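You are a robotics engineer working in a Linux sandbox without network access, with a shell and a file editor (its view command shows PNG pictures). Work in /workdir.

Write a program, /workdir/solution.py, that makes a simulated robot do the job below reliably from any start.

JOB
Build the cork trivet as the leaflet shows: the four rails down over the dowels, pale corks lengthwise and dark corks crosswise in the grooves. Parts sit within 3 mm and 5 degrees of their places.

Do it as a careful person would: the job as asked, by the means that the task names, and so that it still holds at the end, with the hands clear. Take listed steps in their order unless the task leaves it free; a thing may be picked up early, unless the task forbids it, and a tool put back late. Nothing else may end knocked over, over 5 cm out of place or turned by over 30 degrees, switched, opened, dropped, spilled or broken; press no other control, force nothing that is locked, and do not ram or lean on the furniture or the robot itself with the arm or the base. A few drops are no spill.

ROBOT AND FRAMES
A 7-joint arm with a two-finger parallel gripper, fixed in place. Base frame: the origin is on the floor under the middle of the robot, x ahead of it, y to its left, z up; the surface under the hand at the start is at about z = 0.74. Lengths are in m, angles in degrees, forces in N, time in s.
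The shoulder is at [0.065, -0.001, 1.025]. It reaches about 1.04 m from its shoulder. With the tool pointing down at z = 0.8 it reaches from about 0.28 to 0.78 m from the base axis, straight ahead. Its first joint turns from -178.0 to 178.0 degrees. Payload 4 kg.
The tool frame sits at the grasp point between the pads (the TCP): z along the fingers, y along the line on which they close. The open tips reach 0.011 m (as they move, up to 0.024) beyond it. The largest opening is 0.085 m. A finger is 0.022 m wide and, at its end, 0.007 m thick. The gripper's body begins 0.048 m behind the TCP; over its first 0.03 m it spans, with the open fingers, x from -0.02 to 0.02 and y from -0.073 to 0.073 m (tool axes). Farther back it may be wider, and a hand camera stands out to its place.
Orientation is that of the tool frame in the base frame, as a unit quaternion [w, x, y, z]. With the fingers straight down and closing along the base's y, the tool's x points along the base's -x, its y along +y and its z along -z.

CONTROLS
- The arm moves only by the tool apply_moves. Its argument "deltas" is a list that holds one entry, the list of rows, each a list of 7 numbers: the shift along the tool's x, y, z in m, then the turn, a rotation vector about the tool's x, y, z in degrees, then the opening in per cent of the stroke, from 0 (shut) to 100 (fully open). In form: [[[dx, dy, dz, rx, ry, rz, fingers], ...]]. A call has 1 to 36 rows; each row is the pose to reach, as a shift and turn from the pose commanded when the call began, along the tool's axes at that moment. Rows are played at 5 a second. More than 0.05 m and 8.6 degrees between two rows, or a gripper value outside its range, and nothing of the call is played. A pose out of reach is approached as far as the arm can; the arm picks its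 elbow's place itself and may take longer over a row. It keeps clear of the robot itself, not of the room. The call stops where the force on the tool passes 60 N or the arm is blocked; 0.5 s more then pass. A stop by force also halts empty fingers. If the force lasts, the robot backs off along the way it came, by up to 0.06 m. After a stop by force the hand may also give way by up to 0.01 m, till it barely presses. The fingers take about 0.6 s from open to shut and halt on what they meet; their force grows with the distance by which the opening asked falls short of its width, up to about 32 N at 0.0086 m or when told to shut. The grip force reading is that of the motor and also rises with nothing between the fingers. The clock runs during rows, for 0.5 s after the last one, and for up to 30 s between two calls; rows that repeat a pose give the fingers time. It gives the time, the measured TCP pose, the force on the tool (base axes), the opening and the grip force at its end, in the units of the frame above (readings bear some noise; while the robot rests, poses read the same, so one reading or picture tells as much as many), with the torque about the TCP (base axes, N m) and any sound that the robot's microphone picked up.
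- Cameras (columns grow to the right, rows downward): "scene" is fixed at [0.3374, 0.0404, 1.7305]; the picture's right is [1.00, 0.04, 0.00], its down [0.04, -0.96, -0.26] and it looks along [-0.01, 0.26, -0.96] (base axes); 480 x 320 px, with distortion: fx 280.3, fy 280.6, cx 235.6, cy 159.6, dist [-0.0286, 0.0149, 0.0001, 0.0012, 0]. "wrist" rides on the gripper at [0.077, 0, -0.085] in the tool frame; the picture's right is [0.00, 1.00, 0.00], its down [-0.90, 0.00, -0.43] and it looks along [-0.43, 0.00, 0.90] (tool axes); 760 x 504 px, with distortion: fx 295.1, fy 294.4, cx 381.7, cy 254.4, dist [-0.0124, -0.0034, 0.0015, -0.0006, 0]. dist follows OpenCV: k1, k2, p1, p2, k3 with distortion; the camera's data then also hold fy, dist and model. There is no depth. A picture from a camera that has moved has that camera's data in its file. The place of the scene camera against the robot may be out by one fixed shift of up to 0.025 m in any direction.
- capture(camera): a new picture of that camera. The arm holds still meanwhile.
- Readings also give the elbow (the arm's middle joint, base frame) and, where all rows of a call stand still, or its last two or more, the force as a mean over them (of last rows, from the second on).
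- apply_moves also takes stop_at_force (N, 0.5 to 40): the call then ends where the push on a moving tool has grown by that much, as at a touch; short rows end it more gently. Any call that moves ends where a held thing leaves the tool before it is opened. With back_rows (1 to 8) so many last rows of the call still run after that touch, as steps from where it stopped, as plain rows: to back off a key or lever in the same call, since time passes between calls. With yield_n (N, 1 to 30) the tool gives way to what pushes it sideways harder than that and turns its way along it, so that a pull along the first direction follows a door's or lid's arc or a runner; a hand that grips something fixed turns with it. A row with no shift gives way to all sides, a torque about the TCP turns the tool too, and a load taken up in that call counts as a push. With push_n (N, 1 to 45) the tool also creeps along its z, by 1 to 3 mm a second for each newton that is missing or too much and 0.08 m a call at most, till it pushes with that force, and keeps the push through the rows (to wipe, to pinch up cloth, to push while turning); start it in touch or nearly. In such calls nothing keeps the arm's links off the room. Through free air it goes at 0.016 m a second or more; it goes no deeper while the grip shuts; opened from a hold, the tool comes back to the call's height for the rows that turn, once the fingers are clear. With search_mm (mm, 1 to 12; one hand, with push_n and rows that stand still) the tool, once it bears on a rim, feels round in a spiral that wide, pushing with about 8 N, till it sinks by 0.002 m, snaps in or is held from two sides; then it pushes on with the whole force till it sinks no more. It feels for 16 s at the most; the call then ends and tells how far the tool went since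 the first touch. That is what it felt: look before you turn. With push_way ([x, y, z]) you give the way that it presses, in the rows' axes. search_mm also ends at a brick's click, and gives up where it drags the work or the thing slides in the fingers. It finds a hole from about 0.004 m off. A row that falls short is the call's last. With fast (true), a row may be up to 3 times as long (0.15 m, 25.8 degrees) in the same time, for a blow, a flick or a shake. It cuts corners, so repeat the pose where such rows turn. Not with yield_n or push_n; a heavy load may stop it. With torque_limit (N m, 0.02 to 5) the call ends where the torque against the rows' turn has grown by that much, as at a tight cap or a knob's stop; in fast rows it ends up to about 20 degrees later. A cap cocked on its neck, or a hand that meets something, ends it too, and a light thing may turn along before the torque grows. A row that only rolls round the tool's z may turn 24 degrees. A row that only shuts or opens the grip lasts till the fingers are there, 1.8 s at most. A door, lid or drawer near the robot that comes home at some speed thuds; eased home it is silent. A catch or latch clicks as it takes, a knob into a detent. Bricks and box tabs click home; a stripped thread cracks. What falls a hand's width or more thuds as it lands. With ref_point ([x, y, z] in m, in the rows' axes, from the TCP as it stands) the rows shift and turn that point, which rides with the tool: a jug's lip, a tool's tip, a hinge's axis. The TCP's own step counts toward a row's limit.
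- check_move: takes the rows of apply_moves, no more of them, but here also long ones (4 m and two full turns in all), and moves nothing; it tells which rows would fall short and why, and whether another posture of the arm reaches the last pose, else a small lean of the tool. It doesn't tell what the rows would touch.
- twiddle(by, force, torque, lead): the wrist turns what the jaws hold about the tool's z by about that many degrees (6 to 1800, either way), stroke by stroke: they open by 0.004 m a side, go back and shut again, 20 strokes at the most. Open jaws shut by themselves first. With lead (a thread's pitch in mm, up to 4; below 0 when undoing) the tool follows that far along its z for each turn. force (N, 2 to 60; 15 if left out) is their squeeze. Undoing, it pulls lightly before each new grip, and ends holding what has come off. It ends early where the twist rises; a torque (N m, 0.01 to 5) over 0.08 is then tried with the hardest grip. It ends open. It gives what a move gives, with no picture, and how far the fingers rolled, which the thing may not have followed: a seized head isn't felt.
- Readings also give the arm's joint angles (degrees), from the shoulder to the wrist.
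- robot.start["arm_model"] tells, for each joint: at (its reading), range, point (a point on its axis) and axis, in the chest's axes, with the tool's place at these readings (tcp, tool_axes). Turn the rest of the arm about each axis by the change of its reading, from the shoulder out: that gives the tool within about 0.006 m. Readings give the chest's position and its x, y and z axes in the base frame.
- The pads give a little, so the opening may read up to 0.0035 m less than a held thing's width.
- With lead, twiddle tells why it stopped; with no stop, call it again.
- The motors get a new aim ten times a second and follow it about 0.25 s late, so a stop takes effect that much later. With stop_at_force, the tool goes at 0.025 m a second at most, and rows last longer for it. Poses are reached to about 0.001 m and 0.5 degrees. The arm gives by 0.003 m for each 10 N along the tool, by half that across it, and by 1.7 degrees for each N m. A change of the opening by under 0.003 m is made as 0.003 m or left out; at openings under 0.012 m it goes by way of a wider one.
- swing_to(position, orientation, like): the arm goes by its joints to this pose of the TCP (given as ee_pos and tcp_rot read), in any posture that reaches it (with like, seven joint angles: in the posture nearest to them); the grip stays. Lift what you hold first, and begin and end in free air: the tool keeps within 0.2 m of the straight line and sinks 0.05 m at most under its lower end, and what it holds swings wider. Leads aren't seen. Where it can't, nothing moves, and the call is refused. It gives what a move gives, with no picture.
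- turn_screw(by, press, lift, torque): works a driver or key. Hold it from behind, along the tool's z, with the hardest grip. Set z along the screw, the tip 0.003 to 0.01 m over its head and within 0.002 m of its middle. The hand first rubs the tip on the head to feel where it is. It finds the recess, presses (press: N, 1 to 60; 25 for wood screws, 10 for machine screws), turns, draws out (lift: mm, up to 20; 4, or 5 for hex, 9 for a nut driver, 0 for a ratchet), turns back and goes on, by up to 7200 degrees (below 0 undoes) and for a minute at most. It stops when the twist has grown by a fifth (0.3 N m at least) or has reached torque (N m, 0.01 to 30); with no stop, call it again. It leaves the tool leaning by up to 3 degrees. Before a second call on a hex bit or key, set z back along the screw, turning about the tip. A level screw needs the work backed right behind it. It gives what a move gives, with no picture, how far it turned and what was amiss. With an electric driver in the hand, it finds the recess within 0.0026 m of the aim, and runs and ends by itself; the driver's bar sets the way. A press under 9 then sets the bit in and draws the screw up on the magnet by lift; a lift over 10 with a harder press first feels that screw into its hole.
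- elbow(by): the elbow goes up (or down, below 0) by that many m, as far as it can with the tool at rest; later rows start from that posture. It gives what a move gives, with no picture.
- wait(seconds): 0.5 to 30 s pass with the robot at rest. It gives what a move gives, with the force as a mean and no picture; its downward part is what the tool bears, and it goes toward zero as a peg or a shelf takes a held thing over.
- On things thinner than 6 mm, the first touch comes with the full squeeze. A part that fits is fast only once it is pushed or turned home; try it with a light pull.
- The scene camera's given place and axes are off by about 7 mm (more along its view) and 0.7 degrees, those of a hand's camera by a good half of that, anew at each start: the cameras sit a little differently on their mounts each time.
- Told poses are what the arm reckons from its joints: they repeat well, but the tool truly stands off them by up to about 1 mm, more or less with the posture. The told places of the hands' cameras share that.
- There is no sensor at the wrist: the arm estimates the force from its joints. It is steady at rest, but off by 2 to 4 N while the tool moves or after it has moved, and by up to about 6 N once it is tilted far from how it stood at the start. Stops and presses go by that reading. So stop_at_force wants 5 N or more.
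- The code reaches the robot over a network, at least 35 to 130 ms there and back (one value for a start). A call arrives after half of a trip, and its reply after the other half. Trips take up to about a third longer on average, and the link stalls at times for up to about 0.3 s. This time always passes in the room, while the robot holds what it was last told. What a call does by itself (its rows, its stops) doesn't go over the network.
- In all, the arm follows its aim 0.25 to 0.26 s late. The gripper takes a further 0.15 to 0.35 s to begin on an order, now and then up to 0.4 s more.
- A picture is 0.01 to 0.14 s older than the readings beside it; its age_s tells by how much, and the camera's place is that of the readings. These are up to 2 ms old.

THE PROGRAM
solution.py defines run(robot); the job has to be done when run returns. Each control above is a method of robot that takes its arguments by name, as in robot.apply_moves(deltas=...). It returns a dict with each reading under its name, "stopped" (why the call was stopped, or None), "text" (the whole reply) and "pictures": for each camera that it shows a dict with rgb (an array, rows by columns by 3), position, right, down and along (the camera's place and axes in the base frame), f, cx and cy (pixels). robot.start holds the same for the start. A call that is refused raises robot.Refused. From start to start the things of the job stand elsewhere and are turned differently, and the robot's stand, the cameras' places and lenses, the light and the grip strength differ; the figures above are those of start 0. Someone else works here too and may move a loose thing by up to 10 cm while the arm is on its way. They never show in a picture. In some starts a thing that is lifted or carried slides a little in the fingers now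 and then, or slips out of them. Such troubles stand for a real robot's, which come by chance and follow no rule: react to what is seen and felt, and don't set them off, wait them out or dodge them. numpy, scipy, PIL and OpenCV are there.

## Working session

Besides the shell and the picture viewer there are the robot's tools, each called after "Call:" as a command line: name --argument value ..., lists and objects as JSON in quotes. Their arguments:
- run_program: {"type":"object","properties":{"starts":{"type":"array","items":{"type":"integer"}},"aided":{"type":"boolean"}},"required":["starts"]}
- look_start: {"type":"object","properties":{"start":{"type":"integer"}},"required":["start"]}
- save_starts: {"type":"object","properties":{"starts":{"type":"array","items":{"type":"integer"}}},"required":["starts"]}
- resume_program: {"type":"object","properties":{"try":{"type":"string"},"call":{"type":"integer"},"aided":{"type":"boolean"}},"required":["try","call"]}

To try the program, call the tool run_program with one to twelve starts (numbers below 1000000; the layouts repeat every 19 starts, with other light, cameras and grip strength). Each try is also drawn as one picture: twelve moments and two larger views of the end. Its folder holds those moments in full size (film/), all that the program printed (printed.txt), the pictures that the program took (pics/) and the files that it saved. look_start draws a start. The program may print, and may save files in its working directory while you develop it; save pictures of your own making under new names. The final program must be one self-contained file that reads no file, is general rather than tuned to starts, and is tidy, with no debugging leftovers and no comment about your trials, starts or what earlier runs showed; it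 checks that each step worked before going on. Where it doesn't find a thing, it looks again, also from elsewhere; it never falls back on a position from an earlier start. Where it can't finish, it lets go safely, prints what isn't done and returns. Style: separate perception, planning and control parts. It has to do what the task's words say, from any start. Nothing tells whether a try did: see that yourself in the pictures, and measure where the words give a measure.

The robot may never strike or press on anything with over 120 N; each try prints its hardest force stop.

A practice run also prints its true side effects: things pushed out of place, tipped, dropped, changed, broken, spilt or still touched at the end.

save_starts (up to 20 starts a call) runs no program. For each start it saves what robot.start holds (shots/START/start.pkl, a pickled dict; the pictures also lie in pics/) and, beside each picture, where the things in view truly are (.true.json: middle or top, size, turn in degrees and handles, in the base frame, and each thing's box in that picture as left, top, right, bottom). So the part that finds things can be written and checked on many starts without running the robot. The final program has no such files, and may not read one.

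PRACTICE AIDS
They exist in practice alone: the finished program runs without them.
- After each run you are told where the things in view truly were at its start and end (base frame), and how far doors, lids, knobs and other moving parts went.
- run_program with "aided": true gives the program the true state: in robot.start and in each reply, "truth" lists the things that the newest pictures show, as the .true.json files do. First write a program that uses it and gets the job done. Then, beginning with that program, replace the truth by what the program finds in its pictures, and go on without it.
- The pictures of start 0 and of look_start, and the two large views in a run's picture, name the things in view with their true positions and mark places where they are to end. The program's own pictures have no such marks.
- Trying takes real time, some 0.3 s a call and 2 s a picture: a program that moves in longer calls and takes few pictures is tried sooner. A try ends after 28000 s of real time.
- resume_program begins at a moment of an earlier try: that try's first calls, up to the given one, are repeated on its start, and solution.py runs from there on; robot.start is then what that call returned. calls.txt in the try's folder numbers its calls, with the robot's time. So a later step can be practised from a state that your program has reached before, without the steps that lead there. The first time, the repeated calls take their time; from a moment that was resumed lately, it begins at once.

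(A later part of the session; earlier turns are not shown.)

```bash
cd /workdir; tail -n +2 runs/004_start3/printed.txt | cut -c1-200 | head -60; python3 -c "
import pickle,glob
seen=set()
for f in glob.glob('runs/00[34]*/*.pkl'):
    d=pickle.load(open(f,'rb'))
    for t in d['truth'] or []:
        if 'cork' not in t['name'] and (f[:15],str(t)) not in seen: seen.add((f[:15],str(t))); print(f,t)
"
```

```text
   wait 5.8 [0.4743, -0.0981, 0.89] [-0.186, 0.503, 0.836, 0.111] [-23.3, 39.0, 1.7, 86.2, -16.4, 75.8, 149.7] [0.0, 0.9, 1.3] 0.0851 0.0 None
c1 [ 0.4573 -0.0652  0.8281] 7.2 [0.4579, -0.0652, 0.8287] [-0.075, 0.516, 0.852, 0.046] [-11.1, 33.9, 6.0, 106.1, -14.4, 48.1, 144.3] [-0.5, 0.6, 1.2] 0.0851 0.1 None
   wait 8.8 [0.4578, -0.0653, 0.8285] [-0.076, 0.516, 0.852, 0.047] [-11.1, 33.9, 6.0, 106.1, -14.5, 48.1, 144.3] [-0.6, 0.6, 0.9] 0.0851 0.1 None
c2 [ 0.4155 -0.0859  0.8007] 11.0 [0.4151, -0.0862, 0.8012] [-0.133, 0.762, 0.612, 0.164] [-29.8, 36.2, 4.4, 117.2, -38.7, 43.0, 143.5] [0.1, 1.4, 0.5] 0.0851 0.0 None
   wait 12.6 [0.4152, -0.086, 0.8012] [-0.133, 0.762, 0.613, 0.164] [-29.7, 36.2, 4.4, 117.2, -38.6, 43.1, 143.5] [0.0, 1.3, 0.5] 0.0851 0.0 None
c3 [ 0.422  -0.0563  0.8367] 14.3 [0.4216, -0.0561, 0.8371] [-0.002, 0.779, 0.627, 0.004] [6.4, 26.6, 21.2, 119.4, -16.7, 36.6, 103.9] [1.3, 1.1, 0.4] 0.0851 0.1 None
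   wait 15.9 [0.4216, -0.0561, 0.8369] [-0.003, 0.779, 0.627, 0.003] [6.4, 26.7, 21.2, 119.4, -16.7, 36.6, 104.0] [1.6, 1.3, 0.7] 0.0851 0.1 None
!! t: 18.4
ee_pos: [0.3754, -0.0461, 0.8232]
tcp_rot: [0.036, 0.901, 0.396, 0.172]
ft_force: [-0.4, -2.3, 0.0]
ft_torque: [0.26, -0.21, 0.07]
grip_width: 0.0851
grip_force: 0.1
joint angles: [-51.4, 27.4, -43.2, 144.8, -65.5, -10.4, 128.8]
elbow: [0.1731, -0.1529, 1.4]
out of reach, approached as far as the arm can: row 6 (row 6: joint 4 at its end (1 is at the shoulder); short by 0.011 m and 8.0 degrees)
joints allow a turn about the tool's z of: [320.0, -60.0]
chest position: [-0.0, -0.0001, 1.0249]
chest axes: [[1.0, 0.0, 0.0], [0.0, 1.0, 0.0], [0.0, 0.0, 1.0]]
c4 [ 0.3556 -0.0416  0.8178] 18.4 [0.3754, -0.0461, 0.8232] [0.036, 0.901, 0.396, 0.172] [-51.4, 27.4, -43.2, 144.8, -65.5, -10.4, 128.8] [-0.4, -2.3, 0.0] 0.0851 0.1 None
   wait 20.0 [0.3756, -0.0461, 0.8232] [0.036, 0.901, 0.396, 0.172] [-51.4, 27.4, -43.1, 144.8, -65.4, -10.3, 128.7] [-0.6, -2.2, 0.0] 0.0851 0.0 None
!! t: 21.1
ee_pos: [0.3754, -0.046, 0.8245]
tcp_rot: [0.035, 0.904, 0.387, 0.178]
ft_force: [0.1, -2.4, -0.1]
ft_torque: [0.23, -0.04, 0.07]
grip_width: 0.0851
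grip_force: 0.2
joint angles: [-58.7, 31.5, -53.9, 145.1, -72.8, -16.8, 134.9]
elbow: [0.1648, -0.188, 1.3861]
out of reach, approached as far as the arm can: row 1 (row 1: joint 4 at its end (1 is at the shoulder); short by 0.007 m and 6.0 degrees)
joints allow a turn about the tool's z of: [320.0, -50.0]
chest position: [-0.0, -0.0001, 1.0249]
chest axes: [[1.0, 0.0, 0.0], [0.0, 1.0, 0.0], [0.0, 0.0, 1.0]]
c5 [ 0.344  -0.0115  0.8608] 21.1 [0.3754, -0.046, 0.8245] [0.035, 0.904, 0.387, 0.178] [-58.7, 31.5, -53.9, 145.1, -72.8, -16.8, 134.9] [0.1, -2.4, -0.1] 0.0851 0.2 None
   wait 22.7 [0.3754, -0.0459, 0.8244] [0.034, 0.904, 0.387, 0.177] [-58.7, 31.5, -53.8, 145.1, -72.8, -16.8, 134.9] [0.1, -2.5, 0.0] 0.0851 0.0 None
c6 [ 0.3741 -0.0127  0.8178] 25.0 [0.3735, -0.0121, 0.8179] [0.003, 0.996, -0.021, 0.084] [-42.0, 32.6, -53.9, 137.1, -111.5, -29.4, 109.5] [-0.4, -0.1, 0.2] 0.0851 0.1 None
   wait 26.6 [0.3735, -0.0121, 0.8179] [0.003, 0.996, -0.02, 0.084] [-42.0, 32.5, -53.9, 137.1, -111.4, -29.4, 109.5] [-0.5, 0.0, 0.0] 0.0851 0.1 None
!! t: 28.6
ee_pos: [0.3685, -0.0014, 0.8181]
tcp_rot: [-0.013, 0.98, -0.13, 0.147]
ft_force: [0.3, -1.7, 1.3]
ft_torque: [0.15, -0.1, 0.04]
grip_width: 0.0851
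grip_force: 0.0
joint angles: [-41.3, 33.1, -57.1, 145.1, -83.6, -30.2, 65.7]
elbow: [0.224, -0.155, 1.3801]
out of reach, approached as far as the arm can: row 3 (row 3: joint 4 at its end (1 is at the shoulder); short by 0.005 m and 6.0 degrees)
joints allow a turn about the tool's z of: [240.0, -110.0]
chest position: [-0.0, -0.0001, 1.0249]
chest axes: [[1.0, 0.0, 0.0], [0.0, 1.0, 0.0], [0.0, 0.0, 1.0]]
c7 [0.358  0.0176 0.8178] 28.6 [0.3685, -0.0014, 0.8181] [-0.013, 0.98, -0.13, 0.147] [-41.3, 33.1, -57.1, 145.1, -83.6, -30.2, 65.7] [0.3, -1.7, 1.3] 0.0851 0.0 None
   wait 30.2 [0.3684, -0.0014, 0.818] [-0.012, 0.98, -0.131, 0.147] [-41.3, 33.1, -57.1, 145.1, -83.6, -30.2, 65.7] [0.1, -1.8, 1.6] 0.0851 0.1 None
c8 [0.4339 0.0575 0.8007] 33.1 [0.4337, 0.0569, 0.8011] [-0.156, -0.677, 0.704, -0.148] [-2.0, 47.9, -43.1, 109.7, -123.6, -66.6, 13.2] [1.5, 1.4, 0.8] 0.0851 0.0 None
   wait 34.7 [0.4336, 0.0569, 0.801] [-0.156, -0.678, 0.703, -0.148] [-2.0, 47.9, -43.2, 109.7, -123.5, -66.6, 13.2] [1.5, 1.3, 0.9] 0.0851 0.1 None
c9 [0.4326 0.0252 0.8468] 36.5 [0.433, 0.0256, 0.8472] [0.0, -0.693, 0.721, -0.004] [-35.6, 40.1, -59.4, 115.6, -134.1, -51.2, 38.4] [-0.6, 0.2, 0.3] 0.0851 0.0 None
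   wait 38.1 [0.4329, 0.0257, 0.847] [-0.001, -0.693, 0.721, -0.004] [-35.5, 40.2, -59.3, 115.6, -134.1, -51.3, 38.4] [-0.6, 0.4, 0.2] 0.0851 0.0 None
c10 [0.4609 0.0322 0.859 ] 39.8 [0.4609, 0.0323, 0.8589] [-0.077, -0.479, 0.874, -0.038] [-20.7, 40.4, -47.6, 103.1, -141.1, -63.0, 13.1] [0.9, 1.4, 0.0] 0.0851 0.0 None
   wait 41.5 [0.4608, 0.0322, 0.859] [-0.077, -0.48, 0.873, -0.038] [-20.7, 40.3, -47.7, 103.1, -141.1, -62.9, 13.2] [0.6, 1.3, -0.1] 0.0851 0.0 None
runs/004_start3/c2.pkl {'name': 'trivet board', 'centre': [0.431, -0.015, 0.752], 'size': [0.203, 0.147, 0.024], 'yaw': -97.0, 'tilt': 0, 'foot_top_z': [0.74, 0.764]}
runs/004_start3/c2.pkl {'name': 'long frame rail', 'centre': [0.243, -0.006, 0.748], 'size': [0.203, 0.016, 0.016], 'yaw': -80.0, 'tilt': 0, 'foot_top_z': [0.74, 0.756]}
runs/004_start3/c2.pkl {'name': 'long frame rail', 'centre': [0.305, 0.013, 0.748], 'size': [0.203, 0.016, 0.016], 'yaw': -84.0, 'tilt': 0, 'foot_top_z': [0.74, 0.756]}
runs/004_start3/c2.pkl {'name': 'short frame rail', 'centre': [0.441, 0.135, 0.748], 'size': [0.147, 0.016, 0.016], 'yaw': 6.0, 'tilt': 0, 'foot_top_z': [0.74, 0.756]}
runs/004_start3/c2.pkl {'name': 'short frame rail', 'centre': [0.562, -0.108, 0.748], 'size': [0.147, 0.016, 0.016], 'yaw': 92.0, 'tilt': 0, 'foot_top_z': [0.74, 0.756]}
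runs/004_start3/s0.pkl {'name': 'leaflet', 'centre': [0.711, -0.037, 0.873], 'size': [0.42, 0.193, 0.265], 'yaw': -85.0, 'tilt': 0, 'foot_top_z': [0.74, 1.005]}
runs/004_start0/c2.pkl {'name': 'trivet board', 'centre': [0.347, 0.417, 0.752], 'size': [0.203, 0.147, 0.024], 'yaw': -45.0, 'tilt': 0, 'foot_top_z': [0.74, 0.764]}
runs/004_start0/c2.pkl {'name': 'long frame rail', 'centre': [0.231, 0.279, 0.748], 'size': [0.203, 0.016, 0.016], 'yaw': -33.0, 'tilt': 0, 'foot_top_z': [0.74, 0.756]}
runs/004_start0/c2.pkl {'name': 'long frame rail', 'centre': [0.256, 0.355, 0.748], 'size': [0.203, 0.016, 0.016], 'yaw': -42.0, 'tilt': 0, 'foot_top_z': [0.74, 0.756]}
runs/004_start0/c2.pkl {'name': 'short frame rail', 'centre': [0.307, 0.585, 0.748], 'size': [0.147, 0.016, 0.016], 'yaw': 62.0, 'tilt': 0, 'foot_top_z': [0.74, 0.756]}
runs/004_start0/c2.pkl {'name': 'short frame rail', 'centre': [0.428, 0.303, 0.748], 'size': [0.147, 0.016, 0.016], 'yaw': -135.0, 'tilt': 0, 'foot_top_z': [0.74, 0.756]}
runs/003_start3/b5.pkl {'name': 'trivet board', 'centre': [0.431, -0.015, 0.752], 'size': [0.203, 0.147, 0.024], 'yaw': -97.0, 'tilt': 0, 'foot_top_z': [0.74, 0.764]}
runs/003_start3/b5.pkl {'name': 'long frame rail', 'centre': [0.243, -0.006, 0.748], 'size': [0.203, 0.016, 0.016], 'yaw': -80.0, 'tilt': 0, 'foot_top_z': [0.74, 0.756]}
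runs/003_start3/b5.pkl {'name': 'long frame rail', 'centre': [0.305, 0.013, 0.748], 'size': [0.203, 0.016, 0.016], 'yaw': -84.0, 'tilt': 0, 'foot_top_z': [0.74, 0.756]}
runs/003_start3/b5.pkl {'name': 'short frame rail', 'centre': [0.441, 0.135, 0.748], 'size': [0.147, 0.016, 0.016], 'yaw': 6.0, 'tilt': 0, 'foot_top_z': [0.74, 0.756]}
runs/003_start3/b5.pkl {'name': 'short frame rail', 'centre': [0.562, -0.108, 0.748], 'size': [0.147, 0.016, 0.016], 'yaw': 92.0, 'tilt': 0, 'foot_top_z': [0.74, 0.756]}
```

```bash
cd /workdir; grep -n -E "^(x|-x|y|-y|r|-r| 4|z) " runs/004_start3/printed.txt | cut -c1-170; grep -n -E "^(x|-x|y|-y|r|-r| 4) " runs/004_start0/printed.txt | cut -c1-170; grep -E "^c" runs/004_start0/printed.txt | cut -c1-170
```

```text
63:x 44.4 [0.4316, -0.0155, 0.8493] [0.002, -0.693, 0.721, -0.001] [-43.2, 40.4, -60.7, 115.7, -134.2, -51.8, 44.9] [-0.7, 0.3, -0.2] 0.0851 0.1 None
64:x 45.2 [0.4315, -0.0154, 0.8493] [0.001, -0.693, 0.721, 0.0] [-43.1, 40.4, -60.7, 115.7, -134.2, -51.8, 44.8] [-0.8, 0.3, -0.4] 0.0851 0.0 None
65:x 46.0 [0.4315, -0.0154, 0.8493] [0.001, -0.693, 0.721, 0.0] [-43.1, 40.4, -60.7, 115.7, -134.2, -51.8, 44.9] [-0.8, 0.2, -0.2] 0.0851 0.1 None
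66:x 46.8 [0.4316, -0.0167, 0.8495] [0.002, -0.693, 0.721, -0.001] [-43.3, 40.4, -60.7, 115.7, -134.2, -51.8, 45.0] [-0.8, 0.6, 0.0] 0.0851 0.1 None
67:x 47.6 [0.4315, -0.0166, 0.8494] [0.001, -0.693, 0.721, 0.0] [-43.3, 40.4, -60.7, 115.7, -134.2, -51.8, 45.0] [-0.7, 0.4, 0.0] 0.0851 0.1 None
68:-x 48.4 [0.4316, -0.0166, 0.8494] [0.001, -0.693, 0.721, 0.0] [-43.3, 40.4, -60.7, 115.7, -134.2, -51.8, 45.0] [-0.6, 0.4, 0.0] 0.0851 0.1 None
69:-x 49.2 [0.4315, -0.0166, 0.8494] [0.001, -0.693, 0.721, 0.0] [-43.3, 40.4, -60.7, 115.7, -134.2, -51.8, 45.0] [-0.5, 0.6, -0.1] 0.0851 0.0 None
70:-x 50.0 [0.4313, -0.0155, 0.8496] [0.001, -0.693, 0.721, 0.0] [-43.1, 40.4, -60.7, 115.7, -134.2, -51.8, 44.8] [-0.5, 0.1, 0.3] 0.0851 0.0 None
71:-x 50.8 [0.4313, -0.0157, 0.8497] [0.001, -0.693, 0.721, 0.0] [-43.1, 40.4, -60.7, 115.7, -134.2, -51.8, 44.9] [-0.6, 0.1, 0.1] 0.0851 0.2 None
72:-x 51.6 [0.4313, -0.0157, 0.8496] [0.001, -0.693, 0.721, 0.0] [-43.1, 40.4, -60.7, 115.7, -134.2, -51.8, 44.9] [-0.7, 0.1, 0.1] 0.0851 0.0 None
73:y 52.4 [0.4313, -0.0157, 0.8496] [0.001, -0.693, 0.721, 0.0] [-43.1, 40.4, -60.7, 115.7, -134.2, -51.8, 44.9] [-0.7, 0.2, 0.2] 0.0851 0.1 None
74:y 53.2 [0.4304, -0.0157, 0.8493] [0.001, -0.693, 0.721, 0.0] [-43.3, 40.3, -60.8, 115.9, -134.2, -51.7, 44.8] [0.0, 0.0, 0.3] 0.0851 0.0 None
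75:y 54.0 [0.4305, -0.0157, 0.8494] [0.001, -0.693, 0.721, 0.0] [-43.2, 40.3, -60.8, 115.9, -134.2, -51.7, 44.8] [-0.1, 0.0, 0.5] 0.0851 0.0 None
76:y 54.8 [0.4304, -0.0157, 0.8493] [0.001, -0.693, 0.721, 0.0] [-43.2, 40.3, -60.8, 115.9, -134.2, -51.7, 44.8] [-0.1, -0.1, 0.4] 0.0851 0.0 None
77:y 55.6 [0.429, -0.0146, 0.8495] [0.001, -0.694, 0.72, 0.0] [-43.2, 40.2, -60.8, 116.1, -134.2, -51.5, 44.6] [0.2, -0.4, 0.4] 0.0851 0.0 None
78:-y 56.4 [0.4292, -0.0147, 0.8496] [0.001, -0.693, 0.721, 0.0] [-43.2, 40.2, -60.8, 116.1, -134.2, -51.6, 44.7] [0.2, -0.3, 0.3] 0.0851 0.1 None
79:-y 57.2 [0.4303, -0.0147, 0.8495] [0.001, -0.693, 0.721, 0.0] [-43.1, 40.3, -60.7, 115.9, -134.2, -51.7, 44.7] [-0.4, -0.5, 0.3] 0.0851 0.0 None
80:-y 58.0 [0.4302, -0.0148, 0.8494] [0.001, -0.693, 0.721, 0.0] [-43.1, 40.3, -60.7, 115.9, -134.2, -51.6, 44.7] [-0.5, -0.8, 0.4] 0.0851 0.0 None
81:-y 58.9 [0.4302, -0.0148, 0.8495] [0.001, -0.693, 0.721, 0.0] [-43.1, 40.2, -60.7, 115.9, -134.2, -51.6, 44.7] [-0.6, -0.5, 0.6] 0.0851 0.1 None
82:-y 59.7 [0.4311, -0.0151, 0.8495] [0.002, -0.693, 0.721, 0.001] [-43.1, 40.3, -60.7, 115.8, -134.2, -51.7, 44.8] [-0.3, -0.5, 1.1] 0.0851 0.0 None
83:r 60.5 [0.4311, -0.0152, 0.8497] [0.001, -0.693, 0.721, 0.0] [-43.1, 40.3, -60.7, 115.8, -134.2, -51.7, 44.8] [-0.7, -0.5, 0.8] 0.0851 0.2 None
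84:r 61.3 [0.4311, -0.0151, 0.8496] [0.002, -0.69, 0.724, 0.001] [-43.0, 40.2, -60.6, 115.8, -134.3, -51.7, 44.4] [-0.4, -0.3, 1.1] 0.0851 0.1 None
85:r 62.1 [0.4311, -0.0151, 0.8497] [0.002, -0.69, 0.724, -0.001] [-43.0, 40.2, -60.6, 115.8, -134.3, -51.7, 44.4] [-0.5, -0.3, 1.1] 0.0851 0.0 None
86:r 62.9 [0.4311, -0.0151, 0.8497] [0.002, -0.69, 0.724, -0.001] [-43.0, 40.2, -60.6, 115.8, -134.3, -51.7, 44.4] [-0.6, -0.4, 0.8] 0.0851 0.0 None
87:r 63.8 [0.4311, -0.0151, 0.8497] [0.002, -0.69, 0.724, -0.001] [-43.0, 40.2, -60.6, 115.8, -134.3, -51.7, 44.4] [-0.6, -0.3, 1.0] 0.0851 0.3 None
88:-r 64.6 [0.4311, -0.0151, 0.8497] [0.002, -0.69, 0.724, -0.001] [-43.0, 40.2, -60.6, 115.8, -134.3, -51.7, 44.4] [-0.3, -0.3, 1.1] 0.0851 0.1 None
89:-r 65.4 [0.4311, -0.0151, 0.8497] [0.002, -0.69, 0.724, -0.001] [-43.0, 40.2, -60.6, 115.8, -134.3, -51.7, 44.4] [-0.5, -0.2, 1.0] 0.0851 0.0 None
90:-r 66.2 [0.4311, -0.0151, 0.8497] [0.002, -0.69, 0.724, -0.001] [-43.0, 40.2, -60.6, 115.8, -134.3, -51.7, 44.4] [-0.1, -0.3, 0.9] 0.0851 0.1 None
91:-r 67.0 [0.4311, -0.0152, 0.8497] [0.002, -0.69, 0.724, -0.001] [-43.0, 40.2, -60.6, 115.8, -134.3, -51.7, 44.4] [-0.3, -0.5, 1.1] 0.0851 0.0 None
92:-r 67.8 [0.4311, -0.0152, 0.8497] [0.002, -0.693, 0.72, -0.001] [-43.1, 40.3, -60.8, 115.8, -134.2, -51.7, 44.8] [-0.4, -0.3, 1.0] 0.0851 0.1 None
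93:z 68.6 [0.4309, -0.015, 0.8462] [0.002, -0.693, 0.721, 0.001] [-42.8, 40.6, -60.3, 116.0, -133.8, -51.3, 44.4] [-0.3, 0.4, 1.5] 0.0851 0.2 None
94:z 69.4 [0.4309, -0.015, 0.8429] [0.001, -0.693, 0.721, 0.0] [-42.5, 40.9, -59.9, 116.2, -133.3, -50.9, 44.1] [-0.3, -0.2, 1.6] 0.0851 0.0 None
95:z 70.2 [0.4308, -0.0154, 0.8409] [0.001, -0.693, 0.72, 0.0] [-42.4, 41.1, -59.6, 116.4, -133.0, -50.6, 43.8] [0.0, 0.2, 1.1] 0.0851 0.1 None
96:z 71.0 [0.4312, -0.0153, 0.8374] [0.002, -0.693, 0.72, 0.001] [-42.1, 41.4, -59.1, 116.5, -132.5, -50.1, 43.5] [-0.3, 0.2, 1.4] 0.0851 0.1 None
97:z 71.8 [0.4311, -0.0152, 0.8344] [0.002, -0.693, 0.721, 0.001] [-41.8, 41.7, -58.7, 116.7, -132.0, -49.7, 43.1] [-0.1, 0.2, 1.2] 0.0851 0.1 None
24:x 43.4 [0.3471, 0.4172, 0.8502] [0.001, 0.955, -0.297, 0.003] [30.3, 46.7, -44.4, 89.2, -143.3, -59.6, 60.5] [-0.1, 1.8, -0.6] 0.0852 0.0 None
25:x 44.2 [0.3481, 0.4163, 0.8504] [0.001, 0.955, -0.297, 0.003] [30.1, 46.6, -44.5, 89.3, -143.3, -59.5, 60.7] [-0.6, 2.1, -0.1] 0.0852 0.1 None
26:x 44.9 [0.348, 0.4165, 0.8504] [0.001, 0.955, -0.297, 0.003] [30.1, 46.6, -44.5, 89.2, -143.3, -59.5, 60.7] [-0.5, 2.2, -0.1] 0.0852 0.1 None
27:x 45.7 [0.348, 0.4164, 0.8504] [0.001, 0.955, -0.297, 0.003] [30.1, 46.6, -44.5, 89.2, -143.3, -59.5, 60.7] [-0.5, 2.1, -0.1] 0.0852 0.1 None
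28:x 46.5 [0.348, 0.4164, 0.8504] [0.001, 0.955, -0.297, 0.003] [30.1, 46.6, -44.5, 89.2, -143.3, -59.5, 60.7] [-0.5, 2.2, -0.1] 0.0852 0.1 None
29:-x 47.2 [0.348, 0.4164, 0.8504] [0.001, 0.955, -0.297, 0.003] [30.1, 46.6, -44.5, 89.2, -143.3, -59.5, 60.7] [-0.5, 2.3, -0.1] 0.0852 0.1 None
30:-x 48.0 [0.348, 0.4164, 0.8504] [0.001, 0.955, -0.297, 0.003] [30.1, 46.6, -44.5, 89.2, -143.3, -59.5, 60.7] [-0.4, 2.1, -0.1] 0.0852 0.1 None
31:-x 48.7 [0.348, 0.4164, 0.8504] [0.001, 0.955, -0.297, 0.003] [30.1, 46.6, -44.5, 89.2, -143.3, -59.5, 60.7] [-0.5, 2.2, -0.2] 0.0852 0.2 None
32:-x 49.5 [0.348, 0.4164, 0.8504] [0.001, 0.955, -0.297, 0.003] [30.1, 46.6, -44.5, 89.2, -143.3, -59.5, 60.7] [-0.6, 2.2, -0.1] 0.0852 0.0 None
33:-x 50.2 [0.3469, 0.4173, 0.8505] [0.001, 0.955, -0.297, 0.003] [30.3, 46.7, -44.5, 89.2, -143.3, -59.6, 60.5] [-0.4, 1.5, 0.0] 0.0852 0.0 None
34:y 51.0 [0.3469, 0.4172, 0.8505] [0.001, 0.955, -0.297, 0.003] [30.3, 46.7, -44.5, 89.2, -143.3, -59.6, 60.5] [-0.3, 1.5, 0.1] 0.0852 0.1 None
35:y 51.8 [0.347, 0.4161, 0.8503] [0.001, 0.955, -0.297, 0.003] [30.2, 46.6, -44.5, 89.4, -143.3, -59.5, 60.5] [0.0, 1.2, 0.1] 0.0852 0.0 None
36:y 52.5 [0.3469, 0.4162, 0.8503] [0.001, 0.955, -0.297, 0.003] [30.2, 46.6, -44.5, 89.4, -143.3, -59.5, 60.5] [0.1, 1.2, 0.1] 0.0852 0.1 None
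37:y 53.2 [0.3469, 0.4162, 0.8502] [0.001, 0.955, -0.297, 0.003] [30.2, 46.6, -44.5, 89.4, -143.3, -59.5, 60.5] [0.1, 1.2, 0.1] 0.0852 0.2 None
38:y 54.0 [0.3469, 0.4162, 0.8503] [0.001, 0.955, -0.297, 0.003] [30.2, 46.6, -44.5, 89.4, -143.3, -59.5, 60.5] [0.1, 1.2, 0.1] 0.0852 0.0 None
39:-y 54.8 [0.3469, 0.4162, 0.8503] [0.001, 0.955, -0.297, 0.003] [30.2, 46.6, -44.5, 89.4, -143.3, -59.5, 60.5] [0.0, 1.2, 0.1] 0.0852 0.1 None
40:-y 55.6 [0.3469, 0.4162, 0.8503] [0.001, 0.955, -0.297, 0.003] [30.2, 46.6, -44.5, 89.4, -143.3, -59.5, 60.5] [0.1, 1.2, 0.2] 0.0852 0.0 None
41:-y 56.3 [0.347, 0.4162, 0.8503] [0.001, 0.955, -0.297, 0.003] [30.2, 46.6, -44.5, 89.4, -143.3, -59.5, 60.5] [0.1, 1.2, 0.2] 0.0852 0.1 None
42:-y 57.1 [0.347, 0.4162, 0.8503] [0.001, 0.955, -0.297, 0.003] [30.2, 46.6, -44.5, 89.4, -143.3, -59.5, 60.5] [0.1, 1.2, 0.1] 0.0852 0.1 None
43:-y 57.9 [0.3474, 0.4166, 0.8506] [0.002, 0.955, -0.296, -0.001] [29.9, 46.9, -44.7, 88.9, -143.7, -59.9, 61.0] [-0.9, 0.5, -0.6] 0.0852 0.1 None
44:r 58.6 [0.3472, 0.4166, 0.8504] [0.002, 0.955, -0.296, -0.001] [29.9, 46.9, -44.7, 88.9, -143.6, -59.9, 61.0] [-0.8, 0.2, -0.8] 0.0852 0.0 None
45:r 59.4 [0.3472, 0.4166, 0.8505] [0.002, 0.955, -0.296, -0.001] [29.9, 46.9, -44.7, 88.9, -143.6, -59.9, 61.0] [-0.8, 0.2, -0.8] 0.0852 0.2 None
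46:r 60.1 [0.3472, 0.4167, 0.8499] [0.003, 0.954, -0.301, -0.001] [30.0, 46.9, -44.6, 88.9, -143.7, -59.8, 60.6] [-0.6, 0.3, -0.7] 0.0852 0.0 None
47:r 60.9 [0.3474, 0.4167, 0.8501] [0.003, 0.954, -0.301, -0.001] [30.0, 46.9, -44.6, 88.9, -143.7, -59.8, 60.6] [-0.6, 0.3, -0.6] 0.0852 0.0 None
48:r 61.7 [0.3474, 0.4167, 0.8501] [0.003, 0.954, -0.301, -0.001] [30.0, 46.9, -44.6, 88.9, -143.7, -59.8, 60.6] [-0.6, 0.3, -0.7] 0.0852 0.2 None
49:-r 62.4 [0.3474, 0.4167, 0.85] [0.003, 0.954, -0.301, -0.001] [30.0, 46.9, -44.6, 88.9, -143.7, -59.8, 60.6] [-0.5, 0.3, -0.7] 0.0852 0.0 None
50:-r 63.2 [0.3474, 0.4167, 0.8501] [0.003, 0.954, -0.301, -0.001] [30.0, 46.9, -44.6, 88.9, -143.7, -59.8, 60.6] [-0.6, 0.3, -0.7] 0.0852 0.1 None
51:-r 63.9 [0.3474, 0.4167, 0.8501] [0.003, 0.954, -0.301, -0.001] [30.0, 46.9, -44.6, 88.9, -143.7, -59.8, 60.6] [-0.6, 0.3, -0.7] 0.0852 0.1 None
52:-r 64.7 [0.3475, 0.4167, 0.8501] [0.002, 0.955, -0.296, -0.001] [29.9, 46.9, -44.7, 88.9, -143.6, -59.9, 61.0] [-0.4, -0.4, 0.2] 0.0852 0.0 None
53:-r 65.4 [0.3474, 0.4167, 0.85] [0.002, 0.955, -0.296, -0.001] [29.9, 46.9, -44.7, 88.9, -143.6, -59.9, 61.0] [-0.5, -0.4, 0.2] 0.0852 0.0 None
c0 [0.441  0.4095 0.8909] 3.6 [0.4414, 0.4101, 0.8917] [-0.214, 0.038, 0.976, 0.008] [37.5, 55.6, -1.3, 51.0, -15.5, 91.9, 139.1] [-0.9, 0.8, -2.3] 0.0852 0.0 None
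c1 [0.4035 0.4125 0.8281] 6.5 [0.403, 0.4124, 0.828] [-0.088, 0.041, 0.995, 0.004] [48.9, 47.4, 6.0, 77.0, -13.5, 63.2, 137.7] [1.2, 1.4, -1.8] 0.0852 0.1 None
c2 [0.3987 0.3661 0.8007] 10.1 [0.3986, 0.3661, 0.801] [-0.198, 0.37, 0.903, 0.085] [34.8, 45.8, 4.2, 92.9, -35.0, 52.9, 128.0] [0.4, 0.8, 0.4] 0.0852 0.2 None
c3 [0.3771 0.3874 0.8367] 13.3 [0.3776, 0.3874, 0.8368] [-0.003, 0.38, 0.925, 0.0] [62.5, 39.6, 19.6, 92.7, -16.5, 50.7, 98.9] [0.5, -1.2, 1.0] 0.0852 0.1 None
c4 [0.3293 0.339  0.8178] 17.5 [0.3297, 0.339, 0.8184] [-0.069, 0.671, 0.699, 0.238] [15.7, 36.7, -41.0, 134.4, -49.9, -19.4, 99.7] [1.9, 0.1, -1.2] 0.0852 0.0 None
c5 [0.2977 0.3453 0.8608] 21.0 [0.2972, 0.3452, 0.8607] [-0.102, 0.863, 0.455, 0.193] [27.1, 24.6, -36.0, 132.0, -96.5, -15.0, 98.3] [2.0, -1.6, -0.1] 0.0852 0.1 None
c6 [0.3147 0.3701 0.8178] 24.1 [0.3149, 0.3702, 0.8177] [-0.043, 0.882, 0.463, 0.074] [22.1, 42.7, -49.6, 113.2, -124.1, -39.0, 129.5] [-1.4, -0.1, 0.8] 0.0852 0.0 None
c7 [0.2805 0.3726 0.8178] 28.6 [0.2803, 0.373, 0.8172] [-0.151, 0.956, 0.157, 0.196] [39.4, 35.0, -35.4, 134.3, -65.3, -30.8, 23.2] [1.0, 2.2, -0.2] 0.0852 0.1 None
c8 [0.2873 0.4581 0.8007] 32.7 [0.2874, 0.4577, 0.8007] [0.063, 0.932, -0.291, 0.204] [60.7, 53.5, -29.9, 84.1, -130.5, -69.8, 35.7] [0.7, -0.3, 0.2] 0.0852 0.1 None
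c9 [0.3139 0.4398 0.8468] 35.9 [0.3136, 0.4396, 0.8467] [-0.002, 0.955, -0.296, 0.003] [34.7, 47.0, -44.6, 89.5, -142.7, -58.9, 55.7] [0.0, 0.7, 0.0] 0.0852 0.1 None
c10 [0.323  0.4675 0.859 ] 39.1 [0.3231, 0.4676, 0.8588] [0.047, 0.842, -0.533, 0.071] [47.7, 49.9, -34.0, 74.4, -146.6, -72.6, 29.0] [0.2, 1.4, 0.0] 0.0852 0.1 None
```

```bash
cd /workdir; cat > dev/geo.py <<'EOF'
import numpy as np, cv2, pickle, glob, sys
from scipy.spatial.transform import Rotation as Rot
from scipy.optimize import least_squares
from scipy.ndimage import map_coordinates
def axes(pic):
    A=np.stack([pic['right'],pic['down'],pic['along']],1); u,_,vt=np.linalg.svd(A); return u@vt
def proj(pic,C,A,P,kk=None):
    Q=(P-C)@A; x=Q[:,0]/Q[:,2]; y=Q[:,1]/Q[:,2]
    k1,k2,p1,p2,k3=pic['dist']; r2=x*x+y*y; g=1+r2*(k1+r2*(k2+r2*k3))
    f,fy,cx,cy=pic['f'],pic['fy'],pic['cx'],pic['cy']
    if kk is not None: f=f*(1+kk[0]); fy=fy*(1+kk[1]); cx=cx+kk[2]*300; cy=cy+kk[3]*300; g=g+kk[4]*r2
    return np.stack([f*(x*g+2*p1*x*y+p2*(r2+2*x*x))+cx, fy*(y*g+p1*(r2+2*y*y)+2*p2*x*y)+cy],1)
# geometry: pitch, ribhalf, divhalf, zr, hx, hy, tp, outer-x, outer-y
G0=np.array([0.056,0.056,0.0015,0.0015,0.016,0.1015,0.0735,0.008,0.0,0.0])
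def model(G,flip):
    px,py,rh,dh,zr,hx,hy,tp,ox,oy=G
    P=[];T=[];N=[];K=[]
    def seg(a,b,n,kind,m):
        a=np.array(a);b=np.array(b)
        for s in np.linspace(0.15,0.85,m):
            P.append(a+(b-a)*s);T.append((b-a)/np.linalg.norm(b-a));N.append(n);K.append(kind)
    for i in range(3):
        for j in range(2):
            cx,cy=(i-1)*px,(j-.5)*py
            x0,x1,y0,y1=cx-px/2+rh,cx+px/2-rh,cy-py/2+rh,cy+py/2-rh
            if i==0:x0-=ox
            if i==2:x1+=ox
            if j==0:y0-=oy
            if j==1:y1+=oy
            if (i+j+flip)%2==0: cells=[(x0,x1,y0,cy-dh),(x0,x1,cy+dh,y1)]
            else: cells=[(x0,cx-dh,y0,y1),(cx+dh,x1,y0,y1)]
            for a,b,c,d in cells:
                nx=6 if b-a>.04 else 3; ny=9-nx
                seg((a,c,zr),(b,c,zr),(0,1,0),0,nx);seg((a,d,zr),(b,d,zr),(0,-1,0),0,nx)
                seg((a,c,zr),(a,d,zr),(1,0,0),0,ny);seg((b,c,zr),(b,d,zr),(-1,0,0),0,ny)
    for z,k in((tp,1),(0,2)):
        for s in(-1,1):
            seg((-hx,s*hy,z),(hx,s*hy,z),(0,s,0),k,20);seg((s*hx,-hy,z),(s*hx,hy,z),(s,0,0),k,14)
    return np.array(P),np.array(T),np.array(N,float),np.array(K)
def load(f):
    d=pickle.load(open(f,'rb')); p=d['pic']; p['A']=axes(p); p['st']=d['st']; p['truth']=d['truth']; return p
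def unpack(x):
    return x[:3],Rot.from_rotvec(x[3:6]).as_matrix(),x[6:10],x[10:20],x[20:25]
def campose(p,x,i):
    t,dR,b,G,kk=unpack(x); e=x[25+6*i:31+6*i]
    return p['position']+p['A']@t+e[:3], Rot.from_rotvec(e[3:]).as_matrix()@p['A']@dR
def fit(pics,b0,free_k=False):
    n=len(pics); x=np.concatenate([np.zeros(6),b0,G0,np.zeros(5),np.zeros(6*n)])
    best=None
    for it,rng in enumerate([9,7,5,3,2,2]):
        t,dR,b,G,kk=unpack(x); P,T,N,K=model(G,FLIP); Rb=Rot.from_euler('z',b[3]).as_matrix()
        obs=[]
        for i,p in enumerate(pics):
            C,A=campose(p,x,i); W=P@Rb.T+b[:3]
            u=proj(p,C,A,W,kk); tt=proj(p,C,A,W+T@Rb.T*1e-4,kk)-u; nn=proj(p,C,A,W+N@Rb.T*1e-4,kk)-u
            nrm=np.stack([-tt[:,1],tt[:,0]],1); nrm/=np.linalg.norm(nrm,axis=1)[:,None]; nrm*=np.sign((nrm*nn).sum(1))[:,None]
            facing=((C-W)*(N@Rb.T)).sum(1)>0
            ok=(K==0)|((K==1)&~facing)|((K==2)&facing)
            ok&=(u[:,0]>10)&(u[:,0]<750)&(u[:,1]>10)&(u[:,1]<470)
            img=p['rgb'].astype(np.float32); g=cv2.GaussianBlur(img,(0,0),0.7)
            lum=g[:,:,0]; rg=g[:,:,0]-g[:,:,1]
            s=np.arange(-rng-1,rng+1.01,0.25); tn=np.stack([nrm[:,1],-nrm[:,0]],1)
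            prof=0;prof2=0
            for o in(-2,-1,0,1,2):
                q=u[:,None]+s[None,:,None]*nrm[:,None]+o*tn[:,None]
                prof=prof+map_coordinates(lum,[q[...,1],q[...,0]],order=1,mode='nearest')/5
                prof2=prof2+map_coordinates(rg,[q[...,1],q[...,0]],order=1,mode='nearest')/5
            ok&=map_coordinates(rg,[(u-2*nrm)[:,1],(u-2*nrm)[:,0]],order=1,mode='nearest')>8
            d=(prof[:,:-4]-prof[:,4:]); sc=s[2:-2]
            j=np.clip((d*np.exp(-.5*(sc/rng)**2)).argmax(1),1,len(sc)-2); r=np.arange(len(u))
            a_,b_,c_=d[r,j-1],d[r,j],d[r,j+1]; off=sc[j]+0.25*np.clip(0.5*(a_-c_)/np.minimum(a_-2*b_+c_,-1e-6),-1,1)
            ok&=b_>3
            obs.append((np.where(ok)[0],(u+off[:,None]*nrm)[ok],nrm[ok]))
        def res(x):
            t,dR,b,G,kk=unpack(x); P,T,N,K=mc(G); Rb=Rot.from_euler('z',b[3]).as_matrix(); W=P@Rb.T+b[:3]; out=[]
            for i,p in enumerate(pics):
                C,A=campose(p,x,i); idx,u,nrm=obs[i]
                r=((proj(p,C,A,W[idx],kk)-u)*nrm).sum(1)/0.3
                out.append(np.sign(r)*np.sqrt(2*np.log1p(r*r/2)) if it>1 else np.sign(r)*np.sqrt(2*(np.sqrt(1+r*r)-1)))
            out.append(x[:3]/0.005);out.append(x[3:6]/0.01);out.append([(b[2]-.74)/.002])
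            out.append((G-G0)/(0.001 if it>2 else 1e-5));out.append(kk/(0.01 if free_k and it>2 else 1e-6))
            out.append((x[25:].reshape(-1,6)/([.0002]*3+[.0005]*3)).ravel())
            return np.concatenate(out)
        cache={}
        def mc(G):
            k=G.tobytes()
            if k not in cache: cache[k]=model(G,FLIP)
            return cache[k]
        sol=least_squares(res,x,x_scale=0.001,max_nfev=15); x=sol.x
        print(it,sum(len(o[0]) for o in obs),np.sqrt(np.mean(sol.fun**2)).round(3),(x[:3]*1e3).round(2),np.degrees(x[3:6]).round(3),(x[6:9]*1e3).round(2),np.degrees(x[9]).round(3),(x[10:20]*1e3).round(2),x[20:25].round(4))
    print((x[25:].reshape(-1,6)*1e3).round(2))
    return x
if __name__=='__main__':
    np.set_printoptions(linewidth=200,suppress=True)
    d=sys.argv[1]; FLIP=int(sys.argv[2])
    pics=[load(f'{d}/c{i}.pkl') for i in range(11)]
    B=[t for t in pics[0]['truth'] if t['name']=='trivet board'][0]
    x=fit(pics,np.array([*B['centre'][:2],.74,np.radians(B['yaw'])]),len(sys.argv)>3)
    np.save(d+'/cal.npy',x)
    ims=[]
    for i in (1,3,6,8):
        p=pics[i]; t,dR,b,G,kk=unpack(x); P,T,N,K=model(G,FLIP); C,A=campose(p,x,i)
        u=proj(p,C,A,P@Rot.from_euler('z',b[3]).as_matrix().T+b[:3],kk); im=p['rgb'][:,:,::-1].copy()
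        for q in u: cv2.circle(im,(int(q[0]*16),int(q[1]*16)),10,(0,0,255),-1,cv2.LINE_AA,4)
        ims.append(im)
    cv2.imwrite('v/a.png',np.vstack([np.hstack(ims[:2]),np.hstack(ims[2:])]))
EOF
time python3 dev/geo.py runs/004_start3 1
```

```text
0 2038 3.64 [-1.01  6.55  3.1 ] [ 0.733 -0.045 -0.501] [430.31 -15.18 742.18] -96.414 [ 55.97  56.04   1.55   1.51  16.01 101.47  73.52   7.99  -0.02   0.05] [ 0. -0.  0. -0. -0.]
1 2199 1.681 [-0.9   3.8   3.91] [-0.271 -0.125 -0.503] [430.4  -15.19 742.14] -96.446 [ 56.15  56.07   1.54   1.51  16.09 101.43  73.42   7.91   0.06   0.08] [-0.  0. -0.  0. -0.]
2 2189 1.272 [-0.76  3.15  4.19] [-0.46  -0.198 -0.417] [430.39 -15.2  741.99] -96.541 [ 56.11  56.05   1.55   1.5   16.07 101.46  73.42   7.93   0.05   0.06] [-0.  0. -0. -0. -0.]
3 2156 0.659 [-0.48  2.51  6.52] [-0.469 -0.315 -0.284] [430.41 -15.22 740.08] -96.701 [ 55.45  54.43   1.59   2.02  17.87 101.47  73.75   6.15   0.08   1.04] [ 0. -0. -0. -0.  0.]
4 2156 0.626 [-0.47  2.5   6.51] [-0.472 -0.318 -0.284] [430.41 -15.22 740.06] -96.703 [ 55.45  53.88   1.59   2.29  17.9  101.49  73.77   6.11   0.08   1.58] [ 0. -0. -0. -0.  0.]
5 2157 0.625 [-0.48  2.5   6.49] [-0.473 -0.319 -0.28 ] [430.41 -15.22 740.06] -96.706 [ 55.45  53.59   1.59   2.44  17.9  101.5   73.78   6.11   0.09   1.88] [ 0. -0. -0. -0.  0.]
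[[ 0.18  0.02  0.08 -0.35 -0.44 -0.17]
 [-0.06  0.08  0.04 -0.07 -0.18 -0.05]
 [ 0.12  0.01 -0.1  -0.24 -0.07  0.24]
 [-0.15  0.03  0.02 -0.04 -0.24 -0.16]
 [ 0.03 -0.2  -0.04 -0.18 -0.2  -0.27]
 [-0.14 -0.02 -0.03 -0.13 -0.06  0.02]
 [-0.12 -0.02 -0.14  0.05 -0.27 -0.12]
 [ 0.16  0.15  0.15 -0.   -0.37 -0.09]
 [ 0.23 -0.03  0.11  0.06 -0.38  0.07]
 [-0.15 -0.01 -0.08 -0.27 -0.4   0.27]
 [-0.11 -0.03 -0.01 -0.22 -0.1   0.17]]
real	0m12.144s
user	0m21.026s
sys	0m0.170s
```

View /workdir/v/a.png

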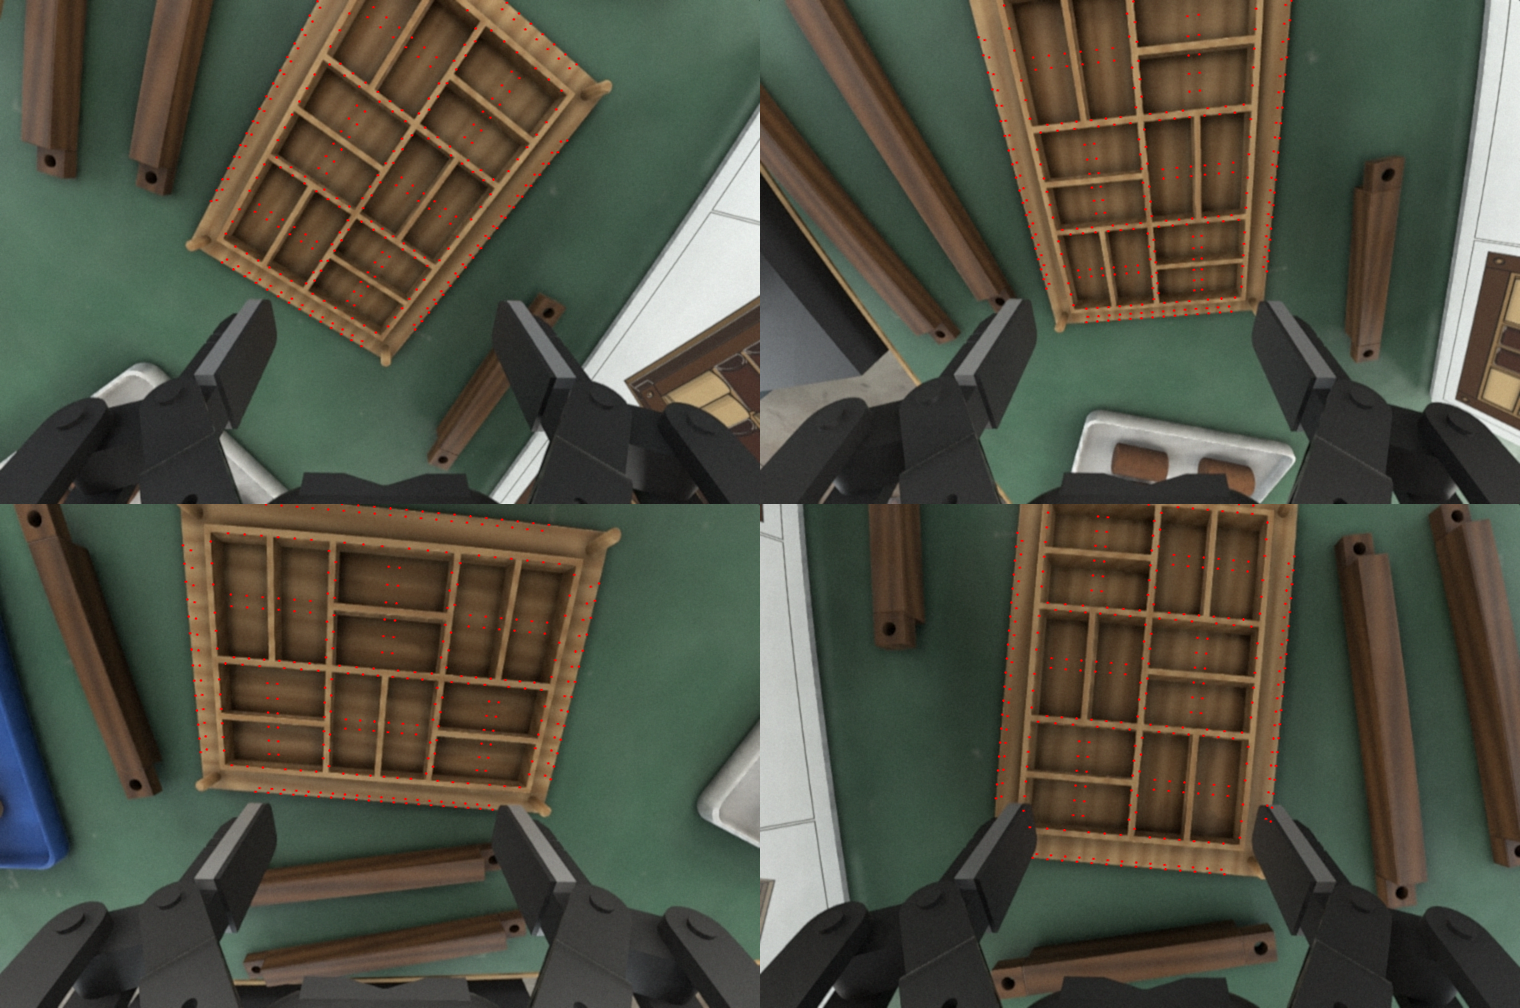

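```bash
cd /workdir; sed -i 's/G0=np.array(.*/G0=np.array([0.0555,0.0555,0.0015,0.0015,0.018,0.1015,0.0735,0.006,0.0,0.0])/' dev/geo.py; python3 dev/geo.py runs/004_start0 0 | head -7; python3 dev/geo.py runs/004_start0 0 1 | head -7;  python3 dev/geo.py runs/004_start3 0 1 | head -7; python3 dev/geo.py runs/004_start3 0
```

```text
0 3003 2.264 [0.29 0.16 8.29] [ 0.141 -0.047  0.403] [346.68 416.99 740.02] -45.158 [ 55.47  55.46   1.57   1.54  17.97 101.46  73.62   6.03  -0.03  -0.02] [ 0. -0. -0. -0. -0.]
1 2976 0.902 [ 0.27 -0.68  8.35] [-0.129 -0.01   0.36 ] [346.76 417.   740.04] -45.062 [ 55.44  55.44   1.55   1.53  17.96 101.49  73.61   6.04   0.    -0.03] [ 0. -0. -0. -0.  0.]
2 2973 0.742 [ 0.28 -0.67  8.31] [-0.129 -0.01   0.341] [346.76 416.99 740.1 ] -45.038 [ 55.44  55.45   1.55   1.51  17.96 101.49  73.61   6.04   0.    -0.03] [ 0. -0. -0. -0.  0.]
3 2973 0.598 [ 0.28 -0.41  7.7 ] [-0.098 -0.015  0.354] [346.74 416.97 740.25] -45.054 [ 55.57  55.56   1.57   1.53  17.89 101.64  73.87   6.17   0.1    0.02] [ 0. -0. -0. -0. -0.]
4 2974 0.576 [ 0.28 -0.42  7.71] [-0.099 -0.015  0.36 ] [346.74 416.97 740.25] -45.06 [ 55.56  55.56   1.57   1.53  17.89 101.64  73.87   6.17   0.1    0.02] [ 0. -0. -0. -0. -0.]
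5 2974 0.577 [ 0.28 -0.42  7.71] [-0.099 -0.015  0.359] [346.74 416.97 740.25] -45.06 [ 55.57  55.56   1.57   1.53  17.89 101.64  73.87   6.17   0.1    0.02] [ 0. -0. -0. -0. -0.]
[[ 0.1   0.05 -0.17  0.09 -0.67  0.11]
0 3003 2.264 [0.29 0.16 8.29] [ 0.141 -0.047  0.403] [346.68 416.99 740.02] -45.158 [ 55.47  55.46   1.57   1.54  17.97 101.46  73.62   6.03  -0.03  -0.02] [ 0. -0. -0. -0. -0.]
1 2976 0.902 [ 0.27 -0.68  8.35] [-0.129 -0.01   0.36 ] [346.76 417.   740.04] -45.062 [ 55.44  55.44   1.55   1.53  17.96 101.49  73.61   6.04   0.    -0.03] [ 0. -0. -0. -0.  0.]
2 2973 0.742 [ 0.28 -0.67  8.31] [-0.129 -0.01   0.341] [346.76 416.99 740.1 ] -45.038 [ 55.44  55.45   1.55   1.51  17.96 101.49  73.61   6.04   0.    -0.03] [ 0. -0. -0. -0.  0.]
3 2973 0.592 [-0.01 -0.43  7.63] [-0.093 -0.047  0.343] [346.74 416.98 740.21] -45.036 [ 55.43  55.42   1.57   1.52  17.9  101.38  73.69   6.15   0.09   0.02] [ 0.0033  0.0028 -0.0023  0.0004  0.0007]
4 2973 0.569 [-0.   -0.44  7.64] [-0.093 -0.046  0.352] [346.74 416.98 740.2 ] -45.045 [ 55.42  55.42   1.57   1.52  17.9  101.37  73.68   6.15   0.08   0.02] [ 0.0033  0.0029 -0.0023  0.0004  0.0007]
5 2974 0.569 [-0.01 -0.45  7.64] [-0.091 -0.047  0.353] [346.74 416.98 740.2 ] -45.047 [ 55.42  55.42   1.57   1.52  17.9  101.37  73.68   6.15   0.08   0.02] [ 0.0034  0.0029 -0.0023  0.0003  0.0007]
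[[ 0.08 -0.03 -0.15  0.02 -0.64  0.21]
0 2746 3.733 [-1.88  8.48  5.83] [ 1.541  0.127 -0.103] [430.22 -15.07 740.3 ] -96.759 [ 55.44  55.55   1.57   1.55  18.   101.46  73.56   6.    -0.05   0.03] [ 0. -0.  0. -0. -0.]
1 2900 1.055 [-0.45  2.65  6.65] [-0.411 -0.261 -0.502] [430.42 -15.24 740.04] -96.474 [ 55.43  55.45   1.58   1.54  17.96 101.49  73.61   6.04  -0.01  -0.03] [ 0. -0. -0. -0.  0.]
2 2924 0.786 [-0.42  2.36  6.74] [-0.496 -0.321 -0.328] [430.43 -15.22 739.94] -96.649 [ 55.43  55.45   1.58   1.53  17.96 101.49  73.61   6.04  -0.    -0.03] [ 0. -0. -0. -0.  0.]
3 2924 0.64 [-0.69  2.64  6.5 ] [-0.444 -0.332 -0.336] [430.41 -15.21 740.04] -96.635 [ 55.44  55.41   1.59   1.55  17.85 101.41  73.71   6.16   0.08   0.04] [ 0.0007  0.0001 -0.0018  0.0003  0.0007]
4 2924 0.631 [-0.68  2.62  6.5 ] [-0.447 -0.329 -0.344] [430.41 -15.21 740.03] -96.628 [ 55.42  55.39   1.59   1.55  17.85 101.38  73.69   6.16   0.08   0.04] [ 0.0011  0.0005 -0.0018  0.0004  0.0007]
5 2924 0.631 [-0.68  2.62  6.5 ] [-0.446 -0.33  -0.342] [430.41 -15.21 740.03] -96.63 [ 55.42  55.39   1.59   1.55  17.85 101.38  73.69   6.16   0.08   0.04] [ 0.0011  0.0005 -0.0018  0.0003  0.0007]
[[ 0.1  -0.02  0.04 -0.47 -0.46 -0.07]
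0 2746 3.733 [-1.88  8.48  5.83] [ 1.541  0.127 -0.103] [430.22 -15.07 740.3 ] -96.759 [ 55.44  55.55   1.57   1.55  18.   101.46  73.56   6.    -0.05   0.03] [ 0. -0.  0. -0. -0.]
1 2900 1.055 [-0.45  2.65  6.65] [-0.411 -0.261 -0.502] [430.42 -15.24 740.04] -96.474 [ 55.43  55.45   1.58   1.54  17.96 101.49  73.61   6.04  -0.01  -0.03] [ 0. -0. -0. -0.  0.]
2 2924 0.786 [-0.42  2.36  6.74] [-0.496 -0.321 -0.328] [430.43 -15.22 739.94] -96.649 [ 55.43  55.45   1.58   1.53  17.96 101.49  73.61   6.04  -0.    -0.03] [ 0. -0. -0. -0.  0.]
3 2924 0.644 [-0.46  2.5   6.57] [-0.47  -0.315 -0.307] [430.41 -15.23 740.05] -96.672 [ 55.44  55.42   1.59   1.55  17.85 101.43  73.73   6.17   0.1    0.04] [ 0. -0. -0. -0. -0.]
4 2924 0.635 [-0.45  2.49  6.57] [-0.471 -0.316 -0.31 ] [430.41 -15.23 740.05] -96.669 [ 55.43  55.41   1.59   1.55  17.85 101.43  73.73   6.16   0.1    0.05] [ 0. -0. -0. -0. -0.]
5 2924 0.636 [-0.45  2.49  6.57] [-0.471 -0.316 -0.31 ] [430.41 -15.23 740.05] -96.669 [ 55.43  55.41   1.59   1.55  17.85 101.43  73.73   6.16   0.1    0.05] [ 0. -0. -0. -0. -0.]
[[ 0.15  0.03  0.04 -0.37 -0.5  -0.13]
 [-0.09  0.08  0.05 -0.11 -0.28 -0.05]
 [ 0.11  0.01 -0.09 -0.29 -0.08  0.11]
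 [-0.1   0.04  0.04 -0.09 -0.06  0.02]
 [ 0.05 -0.22 -0.05 -0.13 -0.18 -0.3 ]
 [-0.13 -0.06 -0.03 -0.04 -0.04 -0.  ]
 [-0.12 -0.   -0.12 -0.02 -0.29 -0.13]
 [ 0.14  0.17  0.17 -0.05 -0.5  -0.1 ]
 [ 0.24 -0.01  0.11 -0.09 -0.42  0.05]
 [-0.13 -0.02 -0.1  -0.16 -0.28  0.29]
 [-0.13 -0.03 -0.01 -0.25 -0.17  0.17]]
```

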